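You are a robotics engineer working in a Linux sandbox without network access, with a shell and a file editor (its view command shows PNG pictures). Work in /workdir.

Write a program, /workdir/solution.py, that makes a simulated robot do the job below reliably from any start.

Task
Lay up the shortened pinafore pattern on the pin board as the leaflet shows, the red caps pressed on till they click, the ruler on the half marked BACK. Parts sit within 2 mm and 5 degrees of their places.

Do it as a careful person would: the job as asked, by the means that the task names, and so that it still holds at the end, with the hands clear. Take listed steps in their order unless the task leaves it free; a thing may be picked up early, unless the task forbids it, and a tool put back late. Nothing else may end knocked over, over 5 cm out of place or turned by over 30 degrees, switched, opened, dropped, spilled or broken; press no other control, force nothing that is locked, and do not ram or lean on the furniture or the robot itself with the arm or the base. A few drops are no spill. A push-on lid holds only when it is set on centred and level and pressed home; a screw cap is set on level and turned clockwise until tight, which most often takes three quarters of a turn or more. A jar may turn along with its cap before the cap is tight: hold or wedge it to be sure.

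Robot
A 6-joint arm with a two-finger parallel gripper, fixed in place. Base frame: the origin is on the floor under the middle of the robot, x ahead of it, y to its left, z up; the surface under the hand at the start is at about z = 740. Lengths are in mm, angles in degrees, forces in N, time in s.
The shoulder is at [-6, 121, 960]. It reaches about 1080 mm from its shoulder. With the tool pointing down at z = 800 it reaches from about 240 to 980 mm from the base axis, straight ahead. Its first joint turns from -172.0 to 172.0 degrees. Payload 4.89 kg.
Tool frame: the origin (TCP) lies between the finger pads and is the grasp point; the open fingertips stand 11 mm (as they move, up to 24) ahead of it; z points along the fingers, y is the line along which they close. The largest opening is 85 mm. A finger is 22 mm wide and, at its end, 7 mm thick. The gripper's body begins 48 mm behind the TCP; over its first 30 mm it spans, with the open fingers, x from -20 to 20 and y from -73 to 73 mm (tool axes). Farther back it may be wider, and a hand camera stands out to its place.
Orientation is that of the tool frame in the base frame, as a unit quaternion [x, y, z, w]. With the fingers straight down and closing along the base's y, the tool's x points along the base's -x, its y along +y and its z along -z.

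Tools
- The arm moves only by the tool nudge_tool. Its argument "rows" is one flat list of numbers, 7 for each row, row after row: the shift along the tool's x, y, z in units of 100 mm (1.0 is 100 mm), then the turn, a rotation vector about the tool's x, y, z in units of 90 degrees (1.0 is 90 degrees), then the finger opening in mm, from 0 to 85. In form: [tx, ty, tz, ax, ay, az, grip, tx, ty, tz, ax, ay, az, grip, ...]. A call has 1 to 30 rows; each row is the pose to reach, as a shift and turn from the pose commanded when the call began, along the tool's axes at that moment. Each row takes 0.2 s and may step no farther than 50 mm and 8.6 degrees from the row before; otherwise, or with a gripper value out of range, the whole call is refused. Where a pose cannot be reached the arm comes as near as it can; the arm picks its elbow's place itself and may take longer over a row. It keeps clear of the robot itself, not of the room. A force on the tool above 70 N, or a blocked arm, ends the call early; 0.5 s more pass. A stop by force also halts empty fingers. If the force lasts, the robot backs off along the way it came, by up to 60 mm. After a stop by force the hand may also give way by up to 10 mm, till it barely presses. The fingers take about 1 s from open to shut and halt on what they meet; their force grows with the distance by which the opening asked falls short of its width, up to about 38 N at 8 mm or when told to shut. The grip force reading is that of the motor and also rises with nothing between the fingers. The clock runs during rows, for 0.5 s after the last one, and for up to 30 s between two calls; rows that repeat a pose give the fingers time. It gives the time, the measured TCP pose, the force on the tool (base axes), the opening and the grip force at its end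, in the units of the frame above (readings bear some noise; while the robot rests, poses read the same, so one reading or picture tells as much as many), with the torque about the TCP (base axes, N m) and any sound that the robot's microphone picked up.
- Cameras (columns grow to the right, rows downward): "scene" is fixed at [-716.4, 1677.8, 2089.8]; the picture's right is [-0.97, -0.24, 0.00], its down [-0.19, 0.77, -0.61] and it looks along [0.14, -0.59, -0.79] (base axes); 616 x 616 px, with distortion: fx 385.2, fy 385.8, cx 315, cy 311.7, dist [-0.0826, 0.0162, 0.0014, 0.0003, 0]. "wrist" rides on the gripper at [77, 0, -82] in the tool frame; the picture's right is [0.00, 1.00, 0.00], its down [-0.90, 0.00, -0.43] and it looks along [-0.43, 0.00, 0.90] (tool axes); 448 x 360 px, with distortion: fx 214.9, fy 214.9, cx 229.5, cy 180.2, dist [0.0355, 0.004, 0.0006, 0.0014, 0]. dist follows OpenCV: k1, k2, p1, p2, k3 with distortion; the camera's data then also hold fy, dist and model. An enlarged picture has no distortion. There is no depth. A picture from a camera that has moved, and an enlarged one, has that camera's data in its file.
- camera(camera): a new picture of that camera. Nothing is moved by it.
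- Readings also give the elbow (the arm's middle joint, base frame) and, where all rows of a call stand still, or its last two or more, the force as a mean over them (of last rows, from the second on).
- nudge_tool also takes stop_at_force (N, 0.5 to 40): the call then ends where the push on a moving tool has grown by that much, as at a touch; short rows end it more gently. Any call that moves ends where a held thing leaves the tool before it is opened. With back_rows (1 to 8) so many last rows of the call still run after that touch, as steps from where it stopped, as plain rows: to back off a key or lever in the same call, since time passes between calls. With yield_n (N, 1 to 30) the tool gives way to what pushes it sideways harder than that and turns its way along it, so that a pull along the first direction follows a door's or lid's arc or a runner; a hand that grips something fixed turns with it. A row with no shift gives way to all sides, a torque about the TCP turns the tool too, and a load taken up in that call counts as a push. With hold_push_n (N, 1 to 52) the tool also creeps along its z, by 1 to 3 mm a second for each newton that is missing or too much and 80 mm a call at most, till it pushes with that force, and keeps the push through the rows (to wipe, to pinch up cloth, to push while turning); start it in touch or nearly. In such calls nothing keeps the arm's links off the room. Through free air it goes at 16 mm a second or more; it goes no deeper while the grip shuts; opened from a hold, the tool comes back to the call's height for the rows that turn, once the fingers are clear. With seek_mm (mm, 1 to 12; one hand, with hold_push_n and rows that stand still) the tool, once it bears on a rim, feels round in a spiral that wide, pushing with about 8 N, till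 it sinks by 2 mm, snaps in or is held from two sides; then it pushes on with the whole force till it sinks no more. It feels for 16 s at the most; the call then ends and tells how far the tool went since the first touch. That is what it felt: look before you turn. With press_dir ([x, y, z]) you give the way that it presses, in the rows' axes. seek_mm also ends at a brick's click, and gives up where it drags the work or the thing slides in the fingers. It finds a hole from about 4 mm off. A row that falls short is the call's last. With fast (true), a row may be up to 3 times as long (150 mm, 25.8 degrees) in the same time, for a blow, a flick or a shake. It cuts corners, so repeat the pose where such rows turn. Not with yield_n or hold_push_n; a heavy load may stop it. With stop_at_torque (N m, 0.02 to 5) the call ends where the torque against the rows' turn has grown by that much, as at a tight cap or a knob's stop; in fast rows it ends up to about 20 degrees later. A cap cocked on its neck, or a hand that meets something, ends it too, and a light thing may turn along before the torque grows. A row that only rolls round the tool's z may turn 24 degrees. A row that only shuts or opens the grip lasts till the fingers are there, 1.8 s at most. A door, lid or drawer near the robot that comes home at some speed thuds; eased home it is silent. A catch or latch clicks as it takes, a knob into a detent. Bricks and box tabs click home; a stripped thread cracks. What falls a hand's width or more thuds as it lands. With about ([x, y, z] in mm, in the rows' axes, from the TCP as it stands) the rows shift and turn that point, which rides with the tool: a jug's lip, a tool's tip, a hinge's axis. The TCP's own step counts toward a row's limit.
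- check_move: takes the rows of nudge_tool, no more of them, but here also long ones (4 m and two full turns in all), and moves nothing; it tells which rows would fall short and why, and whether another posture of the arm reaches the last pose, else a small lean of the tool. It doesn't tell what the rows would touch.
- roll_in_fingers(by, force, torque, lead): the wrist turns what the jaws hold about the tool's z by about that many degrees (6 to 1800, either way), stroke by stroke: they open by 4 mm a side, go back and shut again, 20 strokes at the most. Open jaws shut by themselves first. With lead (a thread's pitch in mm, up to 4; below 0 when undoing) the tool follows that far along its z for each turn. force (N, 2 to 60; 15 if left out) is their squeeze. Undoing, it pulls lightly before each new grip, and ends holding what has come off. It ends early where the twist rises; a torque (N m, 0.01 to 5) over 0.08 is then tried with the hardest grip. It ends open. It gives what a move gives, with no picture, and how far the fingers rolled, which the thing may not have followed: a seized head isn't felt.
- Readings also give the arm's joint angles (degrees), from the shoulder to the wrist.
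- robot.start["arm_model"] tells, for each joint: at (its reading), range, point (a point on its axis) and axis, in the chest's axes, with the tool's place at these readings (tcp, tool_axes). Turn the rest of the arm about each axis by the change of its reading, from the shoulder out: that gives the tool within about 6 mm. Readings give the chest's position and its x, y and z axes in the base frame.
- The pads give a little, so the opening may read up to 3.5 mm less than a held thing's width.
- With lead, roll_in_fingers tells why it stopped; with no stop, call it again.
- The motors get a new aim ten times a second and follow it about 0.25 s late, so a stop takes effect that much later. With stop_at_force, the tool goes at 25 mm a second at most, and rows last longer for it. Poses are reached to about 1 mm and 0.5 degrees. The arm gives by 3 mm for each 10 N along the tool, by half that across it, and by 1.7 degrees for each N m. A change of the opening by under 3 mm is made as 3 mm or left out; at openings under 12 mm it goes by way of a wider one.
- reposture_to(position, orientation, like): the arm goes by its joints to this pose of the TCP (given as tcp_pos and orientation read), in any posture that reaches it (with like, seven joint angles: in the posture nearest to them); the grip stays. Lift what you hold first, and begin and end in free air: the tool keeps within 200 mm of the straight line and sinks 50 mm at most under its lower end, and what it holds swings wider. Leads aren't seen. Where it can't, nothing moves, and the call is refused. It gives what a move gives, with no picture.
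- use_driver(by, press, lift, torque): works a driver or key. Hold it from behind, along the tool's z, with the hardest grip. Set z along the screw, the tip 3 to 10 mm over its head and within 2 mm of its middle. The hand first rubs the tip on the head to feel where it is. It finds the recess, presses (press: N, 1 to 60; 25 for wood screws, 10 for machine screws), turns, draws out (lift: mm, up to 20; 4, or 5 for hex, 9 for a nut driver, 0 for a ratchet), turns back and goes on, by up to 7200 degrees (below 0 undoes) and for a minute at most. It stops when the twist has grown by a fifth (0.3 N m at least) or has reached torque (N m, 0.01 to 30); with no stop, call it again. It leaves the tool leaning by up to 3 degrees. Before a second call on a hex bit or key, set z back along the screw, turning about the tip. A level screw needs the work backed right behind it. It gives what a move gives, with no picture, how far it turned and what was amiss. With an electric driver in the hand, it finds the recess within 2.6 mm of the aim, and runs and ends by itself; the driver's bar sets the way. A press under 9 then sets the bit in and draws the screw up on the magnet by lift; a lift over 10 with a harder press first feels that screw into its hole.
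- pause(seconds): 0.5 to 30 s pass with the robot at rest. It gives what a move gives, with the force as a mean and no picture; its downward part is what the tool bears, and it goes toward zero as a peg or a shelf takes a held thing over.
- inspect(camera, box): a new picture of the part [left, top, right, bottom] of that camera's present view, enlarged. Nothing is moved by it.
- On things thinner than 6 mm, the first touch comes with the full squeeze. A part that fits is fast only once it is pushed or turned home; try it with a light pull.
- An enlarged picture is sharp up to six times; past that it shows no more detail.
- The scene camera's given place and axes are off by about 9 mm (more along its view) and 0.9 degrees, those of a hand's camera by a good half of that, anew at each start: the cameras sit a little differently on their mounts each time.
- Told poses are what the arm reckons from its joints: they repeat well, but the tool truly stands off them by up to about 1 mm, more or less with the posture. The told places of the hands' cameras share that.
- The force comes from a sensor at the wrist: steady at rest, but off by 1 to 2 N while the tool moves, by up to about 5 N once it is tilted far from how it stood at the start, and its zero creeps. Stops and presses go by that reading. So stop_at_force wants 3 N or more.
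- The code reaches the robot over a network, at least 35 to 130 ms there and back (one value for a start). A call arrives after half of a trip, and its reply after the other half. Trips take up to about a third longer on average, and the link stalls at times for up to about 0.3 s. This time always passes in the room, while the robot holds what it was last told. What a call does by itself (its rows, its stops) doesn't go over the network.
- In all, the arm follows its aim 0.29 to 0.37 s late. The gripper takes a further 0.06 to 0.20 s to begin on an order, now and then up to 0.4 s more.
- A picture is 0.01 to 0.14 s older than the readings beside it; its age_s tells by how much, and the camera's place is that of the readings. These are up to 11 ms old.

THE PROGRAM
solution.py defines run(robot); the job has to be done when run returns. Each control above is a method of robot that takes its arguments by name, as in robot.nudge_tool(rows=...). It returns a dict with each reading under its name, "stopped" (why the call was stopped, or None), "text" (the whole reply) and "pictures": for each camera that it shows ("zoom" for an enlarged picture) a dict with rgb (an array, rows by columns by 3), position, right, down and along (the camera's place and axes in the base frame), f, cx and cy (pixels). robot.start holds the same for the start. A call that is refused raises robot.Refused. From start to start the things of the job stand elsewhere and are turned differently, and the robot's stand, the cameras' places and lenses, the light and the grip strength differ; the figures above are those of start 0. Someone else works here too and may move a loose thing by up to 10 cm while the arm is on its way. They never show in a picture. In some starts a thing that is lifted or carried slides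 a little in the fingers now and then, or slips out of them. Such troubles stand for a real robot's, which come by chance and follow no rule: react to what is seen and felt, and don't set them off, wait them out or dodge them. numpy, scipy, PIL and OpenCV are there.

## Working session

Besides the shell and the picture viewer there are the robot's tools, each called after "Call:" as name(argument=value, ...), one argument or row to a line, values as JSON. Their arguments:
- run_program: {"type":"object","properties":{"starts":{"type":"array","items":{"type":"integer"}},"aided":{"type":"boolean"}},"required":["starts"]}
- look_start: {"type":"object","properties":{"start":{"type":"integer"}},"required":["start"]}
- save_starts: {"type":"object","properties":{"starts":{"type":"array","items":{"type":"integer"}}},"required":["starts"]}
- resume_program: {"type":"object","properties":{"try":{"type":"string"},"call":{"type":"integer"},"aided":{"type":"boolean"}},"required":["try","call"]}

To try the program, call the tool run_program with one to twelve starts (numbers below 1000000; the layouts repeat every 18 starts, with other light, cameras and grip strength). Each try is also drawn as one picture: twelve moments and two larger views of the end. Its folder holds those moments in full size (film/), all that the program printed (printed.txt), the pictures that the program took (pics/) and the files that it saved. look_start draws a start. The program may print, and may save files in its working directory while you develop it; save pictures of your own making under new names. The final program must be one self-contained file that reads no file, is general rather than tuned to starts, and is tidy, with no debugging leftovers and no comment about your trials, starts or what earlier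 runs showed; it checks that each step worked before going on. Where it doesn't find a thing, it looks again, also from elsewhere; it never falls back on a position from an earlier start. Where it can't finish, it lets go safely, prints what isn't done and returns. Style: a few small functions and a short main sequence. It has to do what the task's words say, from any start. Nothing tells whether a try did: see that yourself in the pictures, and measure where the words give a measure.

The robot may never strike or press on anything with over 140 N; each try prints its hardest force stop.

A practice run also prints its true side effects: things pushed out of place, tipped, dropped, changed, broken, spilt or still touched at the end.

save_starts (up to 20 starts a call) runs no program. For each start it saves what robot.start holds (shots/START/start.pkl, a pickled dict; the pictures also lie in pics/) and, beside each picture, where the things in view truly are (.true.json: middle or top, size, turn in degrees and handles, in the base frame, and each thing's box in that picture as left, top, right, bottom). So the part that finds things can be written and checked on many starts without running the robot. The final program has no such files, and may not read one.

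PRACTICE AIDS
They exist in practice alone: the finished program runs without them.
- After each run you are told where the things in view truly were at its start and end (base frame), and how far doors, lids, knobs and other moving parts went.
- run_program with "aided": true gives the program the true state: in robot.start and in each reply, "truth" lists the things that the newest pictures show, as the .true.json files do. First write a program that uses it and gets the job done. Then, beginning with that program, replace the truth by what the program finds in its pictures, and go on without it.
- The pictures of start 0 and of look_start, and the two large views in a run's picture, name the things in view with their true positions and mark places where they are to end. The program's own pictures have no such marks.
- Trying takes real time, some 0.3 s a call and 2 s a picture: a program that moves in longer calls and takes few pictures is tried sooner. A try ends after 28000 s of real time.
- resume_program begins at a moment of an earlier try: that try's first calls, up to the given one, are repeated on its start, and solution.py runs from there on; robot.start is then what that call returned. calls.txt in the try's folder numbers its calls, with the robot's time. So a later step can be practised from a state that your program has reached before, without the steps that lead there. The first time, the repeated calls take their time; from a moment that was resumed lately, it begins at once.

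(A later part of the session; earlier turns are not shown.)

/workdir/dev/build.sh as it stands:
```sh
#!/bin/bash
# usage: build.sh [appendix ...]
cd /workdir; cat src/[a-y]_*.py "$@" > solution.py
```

```bash
cd /workdir && dev/build.sh && wc solution.py && grep -n "open(\|pickle\|trace\|truth\|print(" solution.py; sed -n 1,420p solution.py
```

```text
 1215  7665 59705 solution.py
1191:            print(f'Trying again: {trouble}.')
1202:        print(f'The hand is not clear: {trouble}.')
1212:        print('The pattern is laid up.')
1214:        print(f'Stopped: {trouble}. Not done:', ', '.join(part.name for part in bench.parts if part not in bench.laid))
"""Lays up the shortened pinafore pattern on the pin board.

The hand camera finds the parts by their shapes and is calibrated on the board.
Each part is measured in the fingers against the pins before it is lowered, and
checked where it lies afterwards. Poses are 4 x 4 matrices; mm, degrees and N.
"""
import collections
import copy
import itertools

import cv2
import numpy as np
from scipy.spatial.transform import Rotation


class Trouble(Exception):
    """A step did not work out."""


# ---------------------------------------------------------------- poses

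def pose(shift=(0, 0, 0), turn=(0, 0, 0)):
    """The pose with this origin and this rotation vector."""
    matrix = np.eye(4)
    matrix[:3, :3] = Rotation.from_rotvec(turn, degrees=True).as_matrix()
    matrix[:3, 3] = shift
    return matrix


def spin(x=0.0, y=0.0, z=0.0):
    return pose(turn=(x, y, z))


def turn_of(matrix):
    return Rotation.from_matrix(matrix[:3, :3]).as_rotvec(degrees=True)


def carry(matrix, points):
    return np.asarray(points, float) @ matrix[:3, :3].T + matrix[:3, 3]


def raised(matrix, height):
    return pose((0, 0, height)) @ matrix


def tilt_of(matrix):
    return np.degrees(np.arccos(np.clip(matrix[2, 2], -1, 1)))


def bearing(vector):
    return np.degrees(np.arctan2(vector[1], vector[0]))


def levelled(matrix):
    return pose(matrix[:3, 3], (0, 0, bearing(matrix[:3, 0])))


def unit(vectors):
    return vectors / np.maximum(np.linalg.norm(vectors, axis=-1, keepdims=True), 1e-9)


inv = np.linalg.inv


# ---------------------------------------------------------------- the kit
# Sizes are in the board's frame: the origin is the middle of its face, x runs
# towards the half marked BACK and y towards the shoulder straps.

def ring(radius, count, z=0.0, centre=(0, 0)):
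    angles = np.arange(count) * 2 * np.pi / count
    return np.c_[centre[0] + radius * np.cos(angles), centre[1] + radius * np.sin(angles), np.full(count, z)]


def turned(profile, centre=(0, 0)):
    """Points on a round body with this profile of (radius, height)."""
    return np.vstack([ring(radius, 36, z, centre) for radius, z in profile])


def box(length, width, centre=(0, 0), yaw=0.0):
    corners = np.array([[-1, -1, 0], [1, -1, 0], [1, 1, 0], [-1, 1, 0]]) * [length / 2, width / 2, 0]
    return carry(pose((*centre, 0), (0, 0, yaw)), corners)[:, :2]


def grid(middle, half_size, pitch):
    steps = np.arange(-half_size, half_size + 0.1, pitch)
    return np.stack(np.meshgrid(steps, steps), axis=2).reshape(-1, 2) + middle[:2]


def inside(outline, points):
    """Which of the 2D points lie within the outline."""
    a, b = outline[:, None], np.roll(outline, -1, axis=0)[:, None]
    spans = (a[..., 1] > points[:, 1]) != (b[..., 1] > points[:, 1])
    share = (points[:, 1] - a[..., 1]) / np.where(spans, b[..., 1] - a[..., 1], 1)
    return np.sum(spans & (points[:, 0] < a[..., 0] + share * (b[..., 0] - a[..., 0])), axis=0) % 2 == 1


def behind(eye, points, layers):
    """Which points are hidden from the eye by one of the level (outline, height) layers."""
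    hidden = np.zeros(len(points), bool)
    for outline, z in layers:
        part = (z - eye[2]) / (points[:, 2] - eye[2])
        hidden |= (part < 1) & inside(outline, (eye + part[:, None] * (points - eye))[:, :2])
    return hidden


def along_outline(corners, pitch):
    """Evenly spaced points of a closed outline and its outward normals there."""
    corners = np.array(corners, float)
    if cv2.contourArea(corners.astype(np.float32), True) < 0:
        corners = corners[::-1]
    points, normals = [], []
    for a, b in zip(corners, np.roll(corners, -1, axis=0)):
        count = max(1, round(np.linalg.norm(b - a) / pitch))
        points += [a + (b - a) * (i + 0.5) / count for i in range(count)]
        normals += [unit(b - a)[::-1] * [1, -1]] * count
    return np.array(points), np.array(normals)


class Shape:
    """A thing as the camera sees it: a plate with holes, and round bodies on it.

    Its own frame is the board's as it lies in its place, moved to `seat`.
    """

    def __init__(self, name, kind, seat, outline=None, thick=0.0, holes=(), bodies=(), pitch=2.5):
        self.name, self.kind, self.thick, self.bodies = name, kind, thick, list(bodies)
        self.seat, self.model = pose(seat), kind if kind in ('bar', 'cap') else name
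        self.holes = np.array([(x - seat[0], y - seat[1], 0) for x, y in holes] or [(0, 0, 0)], float)
        self.rim = self.out = np.zeros((0, 3))
        self.outline = ring(CAP_RADIUS, 12)[:, :2]
        if outline is not None:
            self.outline = np.array(outline, float) - seat[:2]
            points, normals = along_outline(self.outline, pitch)
            self.rim = np.c_[points, np.full(len(points), thick)]
            self.out = np.c_[normals, np.zeros(len(points))]
        self.outer, self.radius = len(self.rim), np.linalg.norm(self.outline, axis=1).max()
        for hole in self.holes[:len(holes)]:
            self.rim = np.vstack([self.rim, ring(HOLE_RADIUS, 14, thick, hole)])
            self.out = np.vstack([self.out, -ring(1, 14)])
        self.clear = np.ones(len(self.rim), bool)
        self.knob = [(ring(8.5, 12)[:, :2], z) for z in (20, 12, 4) if bodies is KNOB]
        heights = (CAP_HEIGHT, 9, 0) if kind == 'cap' else (thick,)
        self.layers = self.knob + [(self.outline * 1.05, z) for z in heights]

    def surface(self):
        """Points all over the top of the thing."""
        cells = grid((0, 0), self.radius, 4)
        cells = cells[inside(self.outline, cells)]
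        return np.vstack([np.c_[cells, np.full(len(cells), self.thick)], self.rim, *(body for body, _ in self.bodies)])

    def alike(self, at):
        """The poses that cannot be told from this one."""
        step = {'cap': 15, 'bar': 180, 'ruler': 180}.get(self.kind, 360)
        return [at @ spin(z=yaw) for yaw in range(0, 360, step)]

    def edges(self, eye):
        """Points of the edges that show from `eye`, the way the edges run there, and their leeway in height.

        Of a thin wall, either the top or the foot shows best, depending on the light.
        """
        wall = np.sum((eye - self.rim) * self.out, axis=1) > 0
        leeway = wall * (self.thick == PLATE) * PLATE / 2
        runs = np.cross([0, 0, 1], self.out)
        top = self.clear & ~behind(eye, self.rim, self.knob)
        foot = self.clear & wall & (np.arange(len(self.rim)) < self.outer) & (self.thick > PLATE)
        points = [(self.rim - np.outer(leeway, [0, 0, 1]))[top], self.rim[foot] * [1, 1, 0]]
        ways = [runs[top], runs[foot]]
        for body, lowest in self.bodies:
            hull = silhouette(body, eye)
            for a, b in zip(hull, np.roll(hull, -1, axis=0)):
                count = int(np.linalg.norm(b - a) / 1.5) + 1
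                if max(a[2], b[2]) > lowest:
                    points.append(a + np.outer((np.arange(count) + 0.5) / count, b - a))
                    ways.append(np.tile(unit(b - a), (count, 1)))
        points = np.vstack(points)
        return points, np.vstack(ways), np.pad(leeway[top], (0, len(points) - top.sum()))


def silhouette(body, eye):
    """The points of a convex body that make its outline as seen from `eye`."""
    ahead = unit(body.mean(axis=0) - eye)
    across = np.linalg.svd(ahead[None])[2][1:]
    flat = (body - eye) @ across.T / ((body - eye) @ ahead)[:, None]
    return body[cv2.convexHull((flat * 1000).astype(np.float32), returnPoints=False)[:, 0]]


def mirrored(points, side):
    return [(side * x, y) for x, y in points]


HOLE_RADIUS, CAP_RADIUS, CAP_HEIGHT = 3.0, 8.0, 17.5
PLATE, BAR_THICK, BOARD_EDGE, BOARD_THICK, MAT_THICK, KNOB_TOP = 2.5, 8.0, 12.0, 14.0, 9.0, 22.0
TALL_PINS, TALL = [(20, -0.4), (20, -36.4)], 22.5
INNER_PINS, INNER = [(60.3, 26.5), (97.7, -66.25)], 12.5
OUTER_PINS, OUTER = [(80.3, 41.0), (122.25, -62.85)], 10.5
PINS = [(side * x, y, top) for pins, top in ((TALL_PINS, TALL), (INNER_PINS, INNER), (OUTER_PINS, OUTER))
        for x, y in pins for side in (1, -1)]

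ARMHOLE = [(4, -17.9), (78, -17.9), (60.1, 56.3), (51.2, 61.7), (47.5, 65.2), (44.8, 69.8), (43.3, 74.4),
           (42.1, 81), (41.7, 88), (41.8, 96), (43, 110.5), (26.1, 113.5), (23.4, 99.2)]
NECKLINE = {1: [(21.9, 91.7), (19.5, 85.2), (17.1, 81.2), (14.3, 77.9), (9.5, 74.8), (4, 72.6)],
            -1: [(20.6, 79.7), (18.8, 72.6), (16.8, 68.6), (13.1, 64.8), (8.9, 62.4), (4, 60.5)]}
SKIRT = [(4, -19), (90.6, -19), (118.2, -87.5), (104, -91.6), (90.5, -95), (75.4, -98.2), (60.6, -100.6),
         (48, -102), (35.3, -103), (20, -103.4), (4, -103.4)]
STRIP = [(62.4, 53.3), (79.3, -17.4), (91.1, -17.4), (119.3, -87), (140.2, -78.5), (83.5, 61.8)]
KNOB = [(turned([(6, 16), (7.4, 17.8), (7.4, 20), (6.8, 21.3), (5.5, 22)]), 0)]
CAP = [(turned([(7.9, 0), (7.9, 8), (7.9, 16), (7.3, 17.1), (4, 17.5)]), -1)]
SEAMS_MEET = np.array([80, -18, 0])
ON_ITS_HEAD = pose((0, 0, CAP_HEIGHT), (0, 180, 0))

BOARD = Shape('pin board', 'board', (0, 0, -BOARD_THICK), box(320, 250, (0, -0.5)), BOARD_EDGE, pitch=5, bodies=[
    (turned([(2.45, BOARD_THICK + top - 8), (2.45, BOARD_THICK + top - 3.5), (1.25, BOARD_THICK + top)], (x, y))[::2],
     BOARD_THICK + top - 7) for x, y, top in PINS])
BOARD.clear = (abs(BOARD.rim[:, 0]) > 70) | (BOARD.rim[:, 1] > 0)  # the title runs close along the rest


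def resting_cap(tilt):
    """The pose of a cap that touches the ground, tilted that far, with its middle over the origin."""
    at = spin(y=tilt) @ pose((0, 0, -CAP_HEIGHT / 2))
    return raised(at, -carry(at, CAP[0][0])[:, 2].min())


def the_parts():
    """The parts in the order of the leaflet's steps."""
    halves = (('front', -1), ('back', 1))
    parts = [Shape(f'{half} bodice', 'template', (side * 27, 42.7, 0), mirrored(ARMHOLE + NECKLINE[side], side),
                   PLATE, mirrored([TALL_PINS[0], INNER_PINS[0]], side), KNOB) for half, side in halves]
    parts += [Shape(f'{half} skirt', 'template', (side * 50, -67.4, 0), mirrored(SKIRT, side),
                    PLATE, mirrored([TALL_PINS[1], INNER_PINS[1]], side), KNOB) for half, side in halves]
    parts += [Shape(f'{half} side strip', 'strip', (side * 103, -10.2, 0), mirrored(STRIP, side),
                    PLATE, mirrored(OUTER_PINS, side), KNOB) for half, side in halves]
    parts += [Shape(f'{half} joining bar', 'bar', (side * 20, -18.4, PLATE), box(18, 56, (side * 20, -18.4)),
                    BAR_THICK, mirrored(TALL_PINS, side), pitch=1.5) for half, side in halves]
    parts += [Shape(f'{half} {piece} cap', 'cap', (side * x, y, PLATE + BAR_THICK), bodies=CAP)
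              for half, side in halves for piece, (x, y) in zip(('bodice', 'skirt'), TALL_PINS)]
    middle = np.mean(INNER_PINS, axis=0)
    return parts + [Shape('seam ruler', 'ruler', (*middle, PLATE), box(20, 150, middle, 22), PLATE, INNER_PINS, KNOB)]


# ---------------------------------------------------------------- measuring in pictures

def fingertip(opening):
    """How far the fingertips stand ahead of the TCP at this opening."""
    return np.interp(opening, (0, 16, 30, 50, 70, 85), (24.2, 24.3, 23.5, 21, 16.3, 11))


class View:
    """An undistorted picture of the hand camera, with the hand's pose and opening."""

    def __init__(self, picture, tool, opening):
        self.rgb = cv2.GaussianBlur(picture['rgb'].astype(np.float32), (0, 0), 0.7)
        self.f, self.centre = picture['f'], np.array([picture['cx'], picture['cy']])
        self.told = pose(picture['position'])
        axes = np.c_[picture['right'], picture['down'], picture['along']]
        self.told[:3, :3] = Rotation.from_matrix(axes).as_matrix()
        self.camera, self.tool, self.opening = self.told, tool, opening

    def project(self, points):
        local = carry(inv(self.camera), points)
        return self.centre + self.f * local[:, :2] / np.maximum(local[:, 2:], 1)

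    def colours(self, pixels):
        pixels = pixels.astype(np.float32)
        return cv2.remap(self.rgb, pixels[..., 0], pixels[..., 1], cv2.INTER_LINEAR, borderMode=cv2.BORDER_REPLICATE)

    def shows(self, points):
        """Which points are inside the picture and not behind the gripper."""
        pixels = self.project(points)
        clear = np.all((pixels > 4) & (pixels < np.array(self.rgb.shape[1::-1]) - 5), axis=1)
        eye = carry(inv(self.tool), self.camera[:3, 3])
        rays = carry(inv(self.tool), points) - eye
        for x in (13, 6, 0, -6, -12):
            part = (x - eye[0]) / np.minimum(rays[:, 0], -1e-6)
            y, back = abs(eye[1] + part * rays[:, 1]), fingertip(self.opening) - eye[2] - part * rays[:, 2]
            side = y - self.opening / 2
            outer_side = np.interp(back, (9, 10, 37, 42, 43, 63), (8.5, 13.5, 13.5, 18, 32, 45))
            clear &= ~((part < 1) & (back > 0) & ((side > -1.5) | (back > 48)) & (side < outer_side))
        return clear


def covered(view, points, things):
    """Which points are hidden behind one of the (shape, pose) things."""
    hidden = np.zeros(len(points), bool)
    for shape, at in things:
        hidden |= behind(carry(inv(at), view.camera[:3, 3]), carry(inv(at), points), shape.layers)
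    return hidden


def edge_gaps(view, shape, at, reach, things=()):
    """Looks for the shape's edges within `reach` mm of where the pose puts them.

    Gives the edge points, the directions across the edges and how far off each
    edge was found; NaN where none was.
    """
    eye = view.camera[:3, 3]
    points, ways, leeway = shape.edges(carry(inv(at), eye))
    points, ways = carry(at, points), ways @ at[:3, :3].T
    keep = view.shows(points) & ~covered(view, points, things)
    points, ways = points[keep], ways[keep]
    if not len(points):
        return points, ways, np.zeros(0)
    across = unit(np.cross(points - eye, ways))
    leeway = leeway[keep] * abs(across @ at[:3, 2])
    pixels = view.project(points)
    run = unit(view.project(points + 0.1 * ways) - pixels)
    normal = run[:, ::-1] * [1, -1]
    scale = np.sum((view.project(points + 0.1 * across) - pixels) * normal, axis=1) * 10
    width = np.maximum((reach + leeway) * abs(scale), 1.5)
    steps = np.arange(-np.ceil(width.max()) - 2, np.ceil(width.max()) + 2.1, 0.5)
    lines = pixels[:, None] + steps[:, None] * normal[:, None]
    profile = sum(view.colours(lines + side * run[:, None]) for side in (-1.5, 0, 1.5)) / 3
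    slope = np.linalg.norm(profile[:, 2:] - profile[:, :-2], axis=2)
    before, here, after, steps = slope[:, :-2], slope[:, 1:-1], slope[:, 2:], steps[2:-2]
    peaks = (here >= before) & (here > after) & (here > 4) & (abs(steps) <= width[:, None])
    merit = peaks * np.sqrt(here) * np.exp(-(steps / width[:, None]) ** 2)
    best = np.arange(len(points)), merit.argmax(axis=1)
    bend = np.maximum(2 * here - before - after, 1e-6)[best]
    gaps = (steps[best[1]] + 0.25 * (after - before)[best] / bend) / scale
    return points, across, np.where(peaks[best], gaps - np.clip(gaps, -leeway, leeway), np.nan)


def support(views, shape, at, things=(), within=0.5):
    """The share of the shape's visible edges that the pictures show in their place."""
    gaps = np.concatenate([edge_gaps(view, shape, at, within * 1.5, things)[2] for view in views])
    return np.sum(abs(gaps) < within) / max(len(gaps), 25)


def fit(views, shape, at, reach=4.0, slack=(20, 20, 20, 20, 20, 20), things=(), mount=None):
    """Moves the pose till the shape's edges lie on those in the pictures.

    `slack` is how far the pose may be off, along and about the base axes. With
    `mount`, the camera's error on its mount is fitted too, and set in place.
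    """
    first, size = at, 6 if mount is None else 12
    stiff = 1 / np.r_[slack[:3], np.radians(slack[3:]), 20, 20, 20, np.radians([2, 2, 2])][:size]
    for width in np.geomspace(reach, 0.7, 8).tolist() + [0.7]:
        drift = np.r_[at[:3, 3] - first[:3, 3], np.radians(turn_of(at @ inv(first))), np.zeros(6)][:size]
        rows, goals = [np.diag(stiff)], [-drift * stiff]
        for view in views:
            points, across, gaps = edge_gaps(view, shape, at, width, things)
            points, across, gaps = (values[np.isfinite(gaps)] for values in (points, across, gaps))
            weight = np.where(gaps == 0, 0.1, 0.5) / np.hypot(0.3 * width, gaps) / max(1, 1.5 * width)
            axes, eye = view.camera[:3, :3], view.camera[:3, 3]
            slopes = np.c_[across, np.cross(points - at[:3, 3], across),
                           -across @ axes, -np.cross(points - eye, across) @ axes]
            rows.append(slopes[:, :size] * weight[:, None])
            goals.append(gaps * weight)
        step = np.linalg.lstsq(np.vstack(rows), np.concatenate(goals), rcond=None)[0]
        at = pose(at[:3, 3] + step[:3], np.degrees(step[3:6])) @ pose(-at[:3, 3]) @ at
        if mount is not None:
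            mount[:] = mount @ pose(step[6:9], np.degrees(step[9:]))
            for view in views:
                view.camera = view.told @ mount
    return at


# ---------------------------------------------------------------- the arm

SHOULDER, ARM_OFFSET, WRIST_LINK, HAND_LENGTH, FULL_STRETCH = np.array([60, 0, 960]), 134, 100, 242, 813
DOWNWARD, WIDE_OPEN, FINGER_HALF = spin(y=180), 85.0, 11.0

Posture = collections.namedtuple('Posture', 'swing stretch roll wrist')


def posture(tool):
    """The first joint's angle, the arm's stretch, the last joint's angle and the wrist's two joints at this pose."""
    wrist = tool[:3, 3] - HAND_LENGTH * tool[:3, 2] - SHOULDER
    swing = np.arctan2(wrist[1], wrist[0]) - np.arcsin(min(1, ARM_OFFSET / np.hypot(*wrist[:2])))
    hinge = np.array([-np.sin(swing), np.cos(swing), 0])
    joints = np.array([wrist, wrist - WRIST_LINK * unit(np.cross(tool[:3, 2], hinge))])
    stretch = np.linalg.norm(joints[1] - ARM_OFFSET * hinge)
    return Posture(np.degrees(swing), stretch, bearing((hinge @ tool[:3, 1], hinge @ tool[:3, 0])), joints + SHOULDER)


def in_reach(tool, spare=0.0):
    stance = posture(tool)
    return 185 < stance.stretch < FULL_STRETCH - spare and abs(stance.roll) < 166


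def coordinates(tool):
    """Position, lean and yaw of a pose; the yaw counts the way the last joint can go."""
    axis = np.cross([0, 0, -1], tool[:3, 2])
    lean = unit(axis) * (180 - tilt_of(tool))
    yaw, stance = bearing((pose(turn=-lean) @ tool @ DOWNWARD)[:3, 0]), posture(tool)
    return np.r_[tool[:3, 3], lean, yaw + 360 * round((stance.swing - stance.roll - yaw) / 360)]


def line(start, goal, step):
    """Poses on the straight way to the goal, at most `step` mm and 7 degrees apart."""
    first, way = coordinates(start), coordinates(goal) - coordinates(start)
    count = int(max(np.linalg.norm(way[:3]) / step, (np.linalg.norm(way[3:6]) + abs(way[6])) / 7)) + 1
    stops = first + np.outer(np.arange(1, count + 1) / count, way)
    return [pose(stop[:3], stop[3:6]) @ spin(z=stop[6]) @ DOWNWARD for stop in stops]


class Arm:
    """Moves the hand and takes its pictures.

    `at` is the TCP's pose as read, `aim` as commanded; `held` is the part in the fingers and its pose there.
    """

    def __init__(self, robot):
        self.robot, self.grip, self.held, self.clicked = robot, WIDE_OPEN, None, False
        self.read(robot.start)
        self.lens = View(robot.start['pictures']['wrist'], self.at, self.opening)
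        self.bracket = inv(self.at) @ self.lens.told
        self.mount, self.aim = np.eye(4), self.at

    def read(self, reply):
        self.at = pose(reply['tcp_pos'], Rotation.from_quat(reply['orientation']).as_rotvec(degrees=True))
        self.opening, self.force = reply['grip_width'], np.array(reply['wrist_force'])
        self.clicked |= 'snap' in reply['text'] or 'click' in reply['text']
        return reply

    def off(self, goal):
        """How far the hand is from the pose, with a degree counted as 1.5 mm."""
        error = inv(goal) @ self.at
        return max(*abs(error[:3, 3]), *abs(turn_of(error)) * 1.5)

    def follow(self, poses, **options):
```

```bash
cd /workdir && sed -n 420,830p solution.py
```

```text
    def follow(self, poses, **options):
        """Goes through the poses; tells whether it was stopped on the way."""
        for batch in (poses[first:first + 30] for first in range(0, len(poses), 30)):
            steps = [inv(self.aim) @ goal for goal in batch]
            rows = [float(value) for step in steps for value in (*step[:3, 3] / 100, *turn_of(step) / 90, self.grip)]
            try:
                stopped = self.read(self.robot.nudge_tool(rows=rows, **options))['stopped']
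            except self.robot.Refused as refusal:
                raise Trouble(f'a move was refused ({refusal})') from refusal
            self.aim = self.at if stopped else batch[-1]
            if stopped and self.held and 'left the tool' in stopped:
                raise Trouble(f'the {self.held[0].name} slipped out of the fingers')
            if stopped:
                return True
        return False

    def go(self, poses):
        """Goes through poses in free air."""
        stopped = self.follow(poses)
        if self.off(self.aim) > 1:
            self.aim = self.at
        if stopped or self.off(poses[-1]) > 10:
            raise Trouble('the hand was stopped on its way')

    def feel(self, goal, force, step=2.0):
        """Goes slowly to the pose, till it pushes with that force; gives how far it fell short."""
        self.follow(line(self.aim, goal, step), stop_at_force=force)
        return np.linalg.norm(self.at[:3, 3] - goal[:3, 3])

    def settle(self, goal):
        """Goes to the pose in free air, as closely as the arm can."""
        self.go(line(self.aim, goal, 30))
        for _ in range(2):
            if self.off(goal) > 0.55:
                self.aim = self.at
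                self.go([goal])

    def above(self, tool, floor):
        """The pose, raised as far as it takes to keep the hand and what it holds over the floor."""
        tips = np.c_[box(2 * FINGER_HALF, self.opening + 16), np.full(4, fingertip(0))]
        points = np.vstack([tips, ring(50, 8, -78), ring(25, 8, -72, (80, 0))])
        if self.held:
            points = np.vstack([points, carry(self.held[1], self.held[0].surface())])
        return raised(tool, max(0, floor - carry(tool, points)[:, 2].min()))

    def rise(self, floor):
        clear = self.above(self.aim, floor)
        if clear[2, 3] > self.aim[2, 3] + 3:
            self.go(line(self.aim, clear, 25))

    def travel(self, goal, floor, opening=None):
        """Goes up, across over the floor and down to the pose, and sets the opening on the way across."""
        self.rise(floor)
        self.grip = self.grip if opening is None else opening
        way = [self.above(tool, floor) for tool in line(self.aim, self.above(goal, floor), 35)]
        self.go(way)
        if way[-1][2, 3] > goal[2, 3] + 1:
            self.go(line(self.aim, goal, 25))

    def set_grip(self, opening):
        self.grip = opening
        self.follow([self.aim] * 3)

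    def look(self, points):
        """A picture that frames the points, taken at rest."""
        self.read(self.robot.pause(seconds=0.5))
        self.lens.camera, size = self.at @ self.bracket @ self.mount, np.array(self.lens.rgb.shape[1::-1], float)
        pixels = np.clip(self.lens.project(points), 0, size)
        span = size * np.clip(np.max((np.ptp(pixels, axis=0) + 16) / size), 1 / 5, 1)
        low = np.clip((pixels.min(axis=0) + pixels.max(axis=0) - span) / 2, 0, size - span)
        reply = self.robot.inspect(camera='wrist', box=[int(value) for value in (*low, *(low + span))])
        view = View(reply['pictures']['zoom'], self.at, self.opening)
        view.camera = view.told @ self.mount
        return view

    def viewpoint(self, target, distance, yaw=None, slant=11, aside=0.0, leeway=48):
        """A pose from which the camera sees the target clear of the fingers, as near that slant as the arm can."""
        yaw = bearing(target - SHOULDER) if yaw is None else yaw
        for change in sorted(range(-leeway, min(leeway, 60 - slant) + 1, 3), key=abs):
            camera = pose(target, (0, 0, yaw)) @ spin(y=-slant - change) @ pose((0, aside, distance))
            tool = camera @ spin(y=11) @ DOWNWARD @ pose(-self.bracket[:3, 3])
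            if in_reach(tool, 3):
                return tool
        return None


# ---------------------------------------------------------------- finding things

def disc(size):
    return cv2.getStructuringElement(cv2.MORPH_ELLIPSE, (int(size) | 1,) * 2)


def opened(mask, size):
    return cv2.morphologyEx(mask.astype(np.uint8), cv2.MORPH_OPEN, disc(size)) > 0


def closed(mask, size):
    return ~opened(~mask, size)


def colour_marks(rgb, cell):
    """Where a picture shows the mat, the board, a dark knob, a red cap, or yellow and brown parts."""
    red, green, blue = rgb.transpose(2, 0, 1)
    around = cv2.morphologyEx(green, cv2.MORPH_CLOSE, disc(27 / cell))
    mat = (green > 1.2 * red + 2) & (green > blue)
    cap = (red > 1.4 * green) & (red > green + 15) & (green - blue < 0.45 * (red - green))
    warm = (red > 1.55 * blue) & (green > 1.2 * blue) & (red > green)
    slate = ~mat & (red < 1.35 * blue) & (green < 1.25 * np.median(green[mat] if mat.any() else 0))
    return {'mat': mat, 'slate': slate, 'knob': opened((green < 0.68 * around) & ~mat & ~cap, 8 / cell),
            'warm': opened(warm, 10 / cell), 'red': opened(closed(cap, 9 / cell), 6 / cell)}


def board_only(view):
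    """A copy of the view that shows nothing but the area of the board."""
    plain = copy.copy(view)
    area = opened(closed(colour_marks(view.rgb, 3)['slate'], 11), 25)
    plain.rgb = cv2.GaussianBlur(np.dstack([area * np.float32(255)] * 3), (0, 0), 1)
    return plain


def rectangle(points):
    """The middle, the long and short side and the long side's direction of the box round the points."""
    middle, sides, yaw = cv2.minAreaRect(points.astype(np.float32))
    return middle, sorted(sides)[::-1], yaw + 90 * (sides[0] < sides[1])


def level(height):
    return lambda xy: np.full(len(xy), height - PLATE)


def edge_directions(rgb):
    """The edges of a picture as complex numbers of twice their angle, of length 1 where they are clear."""
    light = np.log(rgb + 25)
    slope = cv2.Sobel(light, -1, 0, 1) + 1j * cv2.Sobel(light, -1, 1, 0)
    field = np.sum(slope ** 2, axis=2) / (np.sum(abs(slope) ** 2, axis=2) + 0.12 ** 2)
    return cv2.GaussianBlur(field.real, (0, 0), 1.2) + 1j * cv2.GaussianBlur(field.imag, (0, 0), 1.2)


class Chart:
    """Pictures laid flat on the ground, as if seen from straight above."""

    def __init__(self, views, middle, half_size, ground, cell=1.0):
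        self.corner, self.cell, self.ground = np.array(middle[:2]) - half_size, cell, ground
        self.cells = self.corner + cell * np.indices((2 * np.array(half_size) / cell).astype(int)).transpose(1, 2, 0)
        flat = self.cells.reshape(-1, 2)
        points, shape = np.c_[flat, ground(flat) + PLATE], self.cells.shape[:2]
        self.field, self.marks, best = np.zeros(shape, np.complex64), {}, np.zeros(shape)
        for view in views:
            rgb = view.colours(view.project(points).reshape(*shape, 2))
            seen = view.shows(points).reshape(shape)
            rays = view.camera[:3, 3] - points
            merit = seen * (view.f * rays[:, 2] ** 2 / np.linalg.norm(rays, axis=1) ** 3).reshape(shape)
            self.field, best = np.where(merit > best, edge_directions(rgb), self.field), np.maximum(merit, best)
            for name, mask in colour_marks(rgb, cell).items():
                self.marks[name] = self.marks.get(name, False) | mask & seen

    def near(self, point, radius):
        return np.linalg.norm(self.cells - point[:2], axis=2) < radius

    def blobs(self, mask, least_area):
        """The places of the cells of each patch of the mask."""
        count, labels, stats, _ = cv2.connectedComponentsWithStats(mask.astype(np.uint8))
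        return [self.cells[labels == i] for i in range(1, count) if stats[i, 4] * self.cell ** 2 >= least_area]

    def lying(self, xy, yaw=0.0):
        return pose((*xy, self.ground(np.array([xy]))[0]), (0, 0, yaw))

    def matches(self, shape, where, count=4):
        """The best (score, pose) pairs of the shape's outline, with its origin within the mask."""
        spots = 2 * np.argwhere(where[::2, ::2])
        margin = int(shape.radius / self.cell) + 2
        field = np.pad(self.field, margin)
        starts = (spots + margin) @ [field.shape[1], 1]
        rim, out = shape.rim[:, :2] @ [1, 1j] / self.cell, shape.out[:, :2] @ [1, 1j]
        yaws = np.arange(0, 360, 2.5)
        scores = np.zeros((len(yaws), len(spots)))
        for row, turn in zip(scores, np.exp(1j * np.radians(yaws))):
            offsets = (np.round((rim * turn).real) * field.shape[1] + np.round((rim * turn).imag)).astype(int)
            row[:] = (field.take(starts[:, None] + offsets) @ np.conj(out * turn).astype(np.complex64) ** 2).real
        found = []
        while len(spots) and len(found) < count and scores.max() > 0:
            row, spot = np.unravel_index(scores.argmax(), scores.shape)
            found.append((scores[row, spot] / len(rim), self.lying(self.cells[tuple(spots[spot])], yaws[row])))
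            scores[:, np.linalg.norm(spots - spots[spot], axis=1) * self.cell < 20] = 0
        return found

    def sightings(self, shape, where):
        """The (score, pose) pairs of places where this part may lie."""
        if shape.kind == 'cap':
            return [(0.5, self.lying(cells.mean(axis=0))) for cells in self.blobs(self.marks['red'] & where, 90)]
        mark = self.marks['warm' if shape.kind in ('strip', 'bar') else 'knob']
        return self.matches(shape, where & (cv2.dilate(mark.astype(np.uint8), disc(9)) > 0))


def crossing(eyes, points):
    """The point nearest to the lines of sight from the eyes through the points."""
    across = [np.eye(3) - np.outer(way, way) for way in unit(np.array(points) - eyes)]
    return np.linalg.solve(sum(across), sum(matrix @ eye for matrix, eye in zip(across, eyes)))


def tilted(at, height, angles):
    """The pose, and the same tilted every way by these angles about the point at that height."""
    tilts = np.vstack([np.zeros(3), *(ring(angle, 6 if angle < 10 else 8) for angle in angles)])
    return [at @ pose((0, 0, height), tilt) @ pose((0, 0, -height)) for tilt in tilts]


def best_fit(views, shape, guesses, things=(), slack=(20, 20, 20, 20, 20, 20), reach=5.0, enough=0.94):
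    """The best (support, pose) pair of the fits from these guesses, or the first with enough support."""
    best = (0.0, guesses[0])
    for guess in guesses:
        at = fit(views, shape, fit(views, shape, guess, reach, slack, things), 1.5, slack, things)
        share = np.mean([support(views, shape, at, things, within) for within in (0.3, 0.6)])
        best = max(best, (share, at), key=lambda pair: pair[0])
        if best[0] > enough:
            break
    return best


def measure(views, shape, near):
    """The (support, pose) pair of a part that lies anyhow near that pose, from two close views."""
    seen = []
    for view in views:
        chart = Chart([view], near[:3, 3], [shape.radius + 35] * 2, level(near[2, 3] + PLATE))
        found = chart.sightings(shape, chart.near(near[:3, 3], 35))
        if not found:
            return 0.0, near
        seen.append(max(found, key=lambda pair: pair[0] - np.linalg.norm((pair[1] - near)[:3, 3]) / 1000)[1])
    middle = crossing([view.camera[:3, 3] for view in views], [at[:3, 3] + [0, 0, PLATE] for at in seen])
    if shape.kind == 'cap':
        turns = [np.eye(4)] + [spin(z=yaw) @ spin(y=90) for yaw in range(0, 180, 30)]
        return best_fit(views, shape, [pose(middle) @ turn @ pose((0, 0, -CAP_HEIGHT / 2)) for turn in turns])
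    flat = pose(middle - [0, 0, shape.thick], (0, 0, bearing(seen[0][:3, 0])))
    return best_fit(views, shape, [at @ spin(z=half) for at in tilted(flat, shape.thick, (7, 18, 32))
                                   for half in (0, 180)[:1 + (shape.kind == 'strip')]])


def bore_shade(view, face):
    """How bright the middle of the cap's face at this pose is against its rim; only its upper half is sure to show."""
    shades = []
    for points, rank in ((np.vstack([ring(1, 8), ring(2, 16)]), 10), (ring(5.7, 24), 30)):
        upper = carry(face, points[points @ face[2, :3] > -0.6])
        shades.append(np.percentile(view.colours(view.project(upper)[None])[0, :, 0], rank))
    return shades[0] / max(shades[1], 1)


# ---------------------------------------------------------------- the work bench

ROUGH_TABLE_HEIGHT = 740.0


class Bench:
    """What is known of the table: the mat, the board, the parts laid up and the loose ones."""

    def __init__(self, arm):
        self.arm, self.parts, self.laid, self.loose, self.setbacks = arm, the_parts(), [], [], 0
        self.table, self.mat, self.mat_outline, self.board = ROUGH_TABLE_HEIGHT, None, None, None

    def place_of(self, part):
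        return self.board @ pose((0, 0, BOARD_THICK)) @ part.seat

    def on_board(self):
        return [(part, self.place_of(part)) for part in self.laid]

    def ground(self, xy):
        """The height of the table, mat or board at these places."""
        height = np.full(len(xy), self.table)
        for at, outline, top in ((self.mat, self.mat_outline, MAT_THICK),
                                 (self.board, BOARD.outline, MAT_THICK + BOARD_THICK)):
            local = (xy - at[:2, 3]) @ at[:2, :2]
            height[np.all(abs(local) < outline.max(axis=0), axis=1)] = self.table + top
        return height

    def floor(self):
        """The height above which nothing on the table is in the way."""
        return self.table + 62

    def has_room(self, tool):
        """Whether the wrist stays clear of the table, of the leaflet behind the mat and of what is beside the table."""
        if self.mat is None:
            return True
        x, y, z = carry(inv(self.mat), posture(tool).wrist).T
        return bool(np.all((x < 200) & (abs(y) < 600) & (z > 110)))

    def obstacles(self, around, but=None):
        """Points on all that is near that place, except on the loose part at the pose `but`."""
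        cells = np.vstack([grid(around, 50, 2), grid(around, 220, 8)])
        rim = along_outline(self.mat_outline, 2)[0]
        across, up = grid((0, 0), 240, 6).T
        leaflet = np.c_[self.mat_outline[:, 0].max() + 15 + (up + 240) * 0.4, across, (up + 240) * 0.6]
        things = [(BOARD, self.board)] + self.on_board() + [item for item in self.loose if item[1] is not but]
        points = np.vstack([np.c_[cells, self.ground(cells)], carry(self.mat, leaflet),
                            carry(self.mat, np.c_[rim, np.full(len(rim), MAT_THICK)]),
                            *(carry(at, shape.surface()) for shape, at in things)])
        return points[np.linalg.norm(points[:, :2] - around[:2], axis=1) < 220]

    def free_spot(self, part, near):
        """A level and empty place within easy reach, not far from `near`."""
        spots = carry(self.mat, [(x, y, 0) for x in (-260, -70, 0, 70) for y in range(-330, 331, 30)])[:, :2]
        strain = np.maximum(abs(np.linalg.norm(spots - SHOULDER[:2], axis=1) - 520) - 80, 0)
        for spot in spots[np.argsort(np.linalg.norm(spots - near[:2], axis=1) + 10 * strain)]:
            points = self.obstacles(spot)
            heights = points[np.linalg.norm(points[:, :2] - spot, axis=1) < max(part.radius + 8, 60), 2]
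            if np.ptp(heights) < 1:
                return pose((*spot, heights[0]))
        raise Trouble('there is no free place on the table')

    def view_of(self, target, radius, distance, **stance):
        """A picture of what lies within `radius` of the target, or None if the arm cannot get there."""
        tool = self.arm.viewpoint(np.array(target, float), distance, **stance)
        if tool is None or not self.has_room(tool):
            return None
        self.arm.travel(tool, self.floor() + 10, None if self.arm.held else WIDE_OPEN)
        return self.arm.look(target + ring(radius, 4))

    def close_views(self, target, radius, distance=190):
        """Two pictures from different sides."""
        views = []
        for aside in (-55, 55, 0, -110, 110):
            view = self.view_of(target, radius, distance, aside=aside)
            views += [view] * (view is not None)
            if len(views) == 2:
                return views
        raise Trouble('the camera cannot get near enough')

    def spot_board(self, target):
        """The board's rough pose, if it shows in a picture taken over that place."""
        for _ in range(3):
            view = self.view_of((*target, self.table), 600, 450)
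            if view is None:
                break
            chart = Chart([view], target, (450, 450), level(self.table + MAT_THICK + BOARD_THICK), 2.5)
            patches = chart.blobs(opened(chart.marks['slate'], 9), 15000)
            if not patches:
                break
            target, sides, yaw = rectangle(max(patches, key=len))
            if np.allclose(sides, (320, 250), atol=30):
                return pose((*target, self.table + MAT_THICK), (0, 0, yaw))
        return None

    def calibrate(self, board):
        """Fits the board and the camera's mount to views from all round; the pins tell its ends apart."""
        outward, mount, slack = bearing(board[:3, 3] - SHOULDER), np.eye(4), (30, 30, 30, 0.1, 0.1, 5)
        stances = ((0, 11, -130), (0, 11, 130), (0, 38, 0), (-40, 5, 0), (-110, 20, 70), (-40, 30, -70),
                   (10, -12, 0), (55, 25, 70), (110, 15, -70))
        views = [self.view_of(board[:3, 3] + [0, 0, 20], 170, 270, yaw=outward + turn, slant=slant, aside=aside)
                 for turn, slant, aside in stances]
        views = [view for view in views if view is not None]
        areas = [board_only(view) for view in views]
        for reach in (40, 8):
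            board = fit(areas, BOARD, levelled(board), reach, slack, mount=mount)
        for view in views:
            view.camera = view.told @ mount
        board = max((board, board @ spin(z=180)), key=lambda at: support(views, BOARD, at, within=2))
        for reach in (4, 2, 1.5):
            board = fit(views, BOARD, levelled(board), reach, slack, mount=mount)
        if len(views) >= 4 and support(views, BOARD, board) > 0.5:
            self.board, self.arm.mount, self.table = board, mount, board[2, 3] - MAT_THICK

    def find_board(self):
        """Looks for the board all over the arm's side of the table."""
        for distance, direction in itertools.product((715, 550), (25, 5, 45, -15)):
            rough = self.spot_board(spin(z=direction)[:2, 0] * distance)
            if rough is not None:
                self.calibrate(rough)
            if self.board is not None:
                return
        raise Trouble('the pin board was not found')

    def find_mat(self, views):
        """The mat's pose, with x pointing away from the robot, and its outline."""
        chart = Chart(views, self.board[:3, 3], (400, 650), level(self.table + MAT_THICK), 2.0)
        patches = chart.blobs(opened(chart.marks['mat'], 3), 8000)
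        if not patches:
            raise Trouble('the mat under the pin board was not found')
        middle, sides, yaw = rectangle(np.vstack(patches))
        self.mat, self.mat_outline = pose((*middle, self.table), (0, 0, yaw % 180 - 90)), box(*sides[::-1])

    def survey(self, slant=11):
        """Looks over the whole table and notes where the loose parts lie."""
        middle = self.board[:3, 3] if self.mat is None else self.mat[:3, 3]
        views = []
        for column, y in enumerate(np.arange(-450, 451, 225)):
            for x in (-290, -100, 90)[::(-1) ** column]:
                target = np.array([middle[0] + x, middle[1] + y, self.table])
                views.append(self.view_of(target, 165, 330, slant=slant))
        self.take_stock([view for view in views if view is not None])

    def take_stock(self, views):
        """Notes the best sightings of the parts that are not laid up yet."""
        if self.mat is None:
            self.find_mat(views)
        chart = Chart(views, self.mat[:3, 3] - [90, 0, 0], (340, 620), self.ground)
        local = (chart.cells - self.mat[:2, 3]) @ self.mat[:2, :2]
        where = (local[..., 0] < self.mat_outline[:, 0].max() + 15) | (abs(local[..., 1]) > 240)
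        for part, at in self.on_board():
            where &= ~chart.near(at[:3, 3], 14)
        wanted = [part for part in self.parts if part not in self.laid]
        missing = collections.Counter(part.model for part in wanted)
        models = {part.model: part for part in wanted}.values()
        found = [(score, part, at) for part in models for score, at in chart.sightings(part, where) if score > 0.15]
        self.loose = []
        for _, part, at in sorted(found, key=lambda item: -item[0]):
            taken = any(inside(other.outline, carry(inv(its), [at[:3, 3]])[:, :2])[0] for other, its in self.loose)
            if part.kind == 'cap' or missing[part.model] > 0 and not taken:
                self.loose.append((part, at))
                missing[part.model] -= 1

    def forget(self, at):
        self.loose = [item for item in self.loose if item[1] is not at]

    def at_rest(self, views, cap, at):
```

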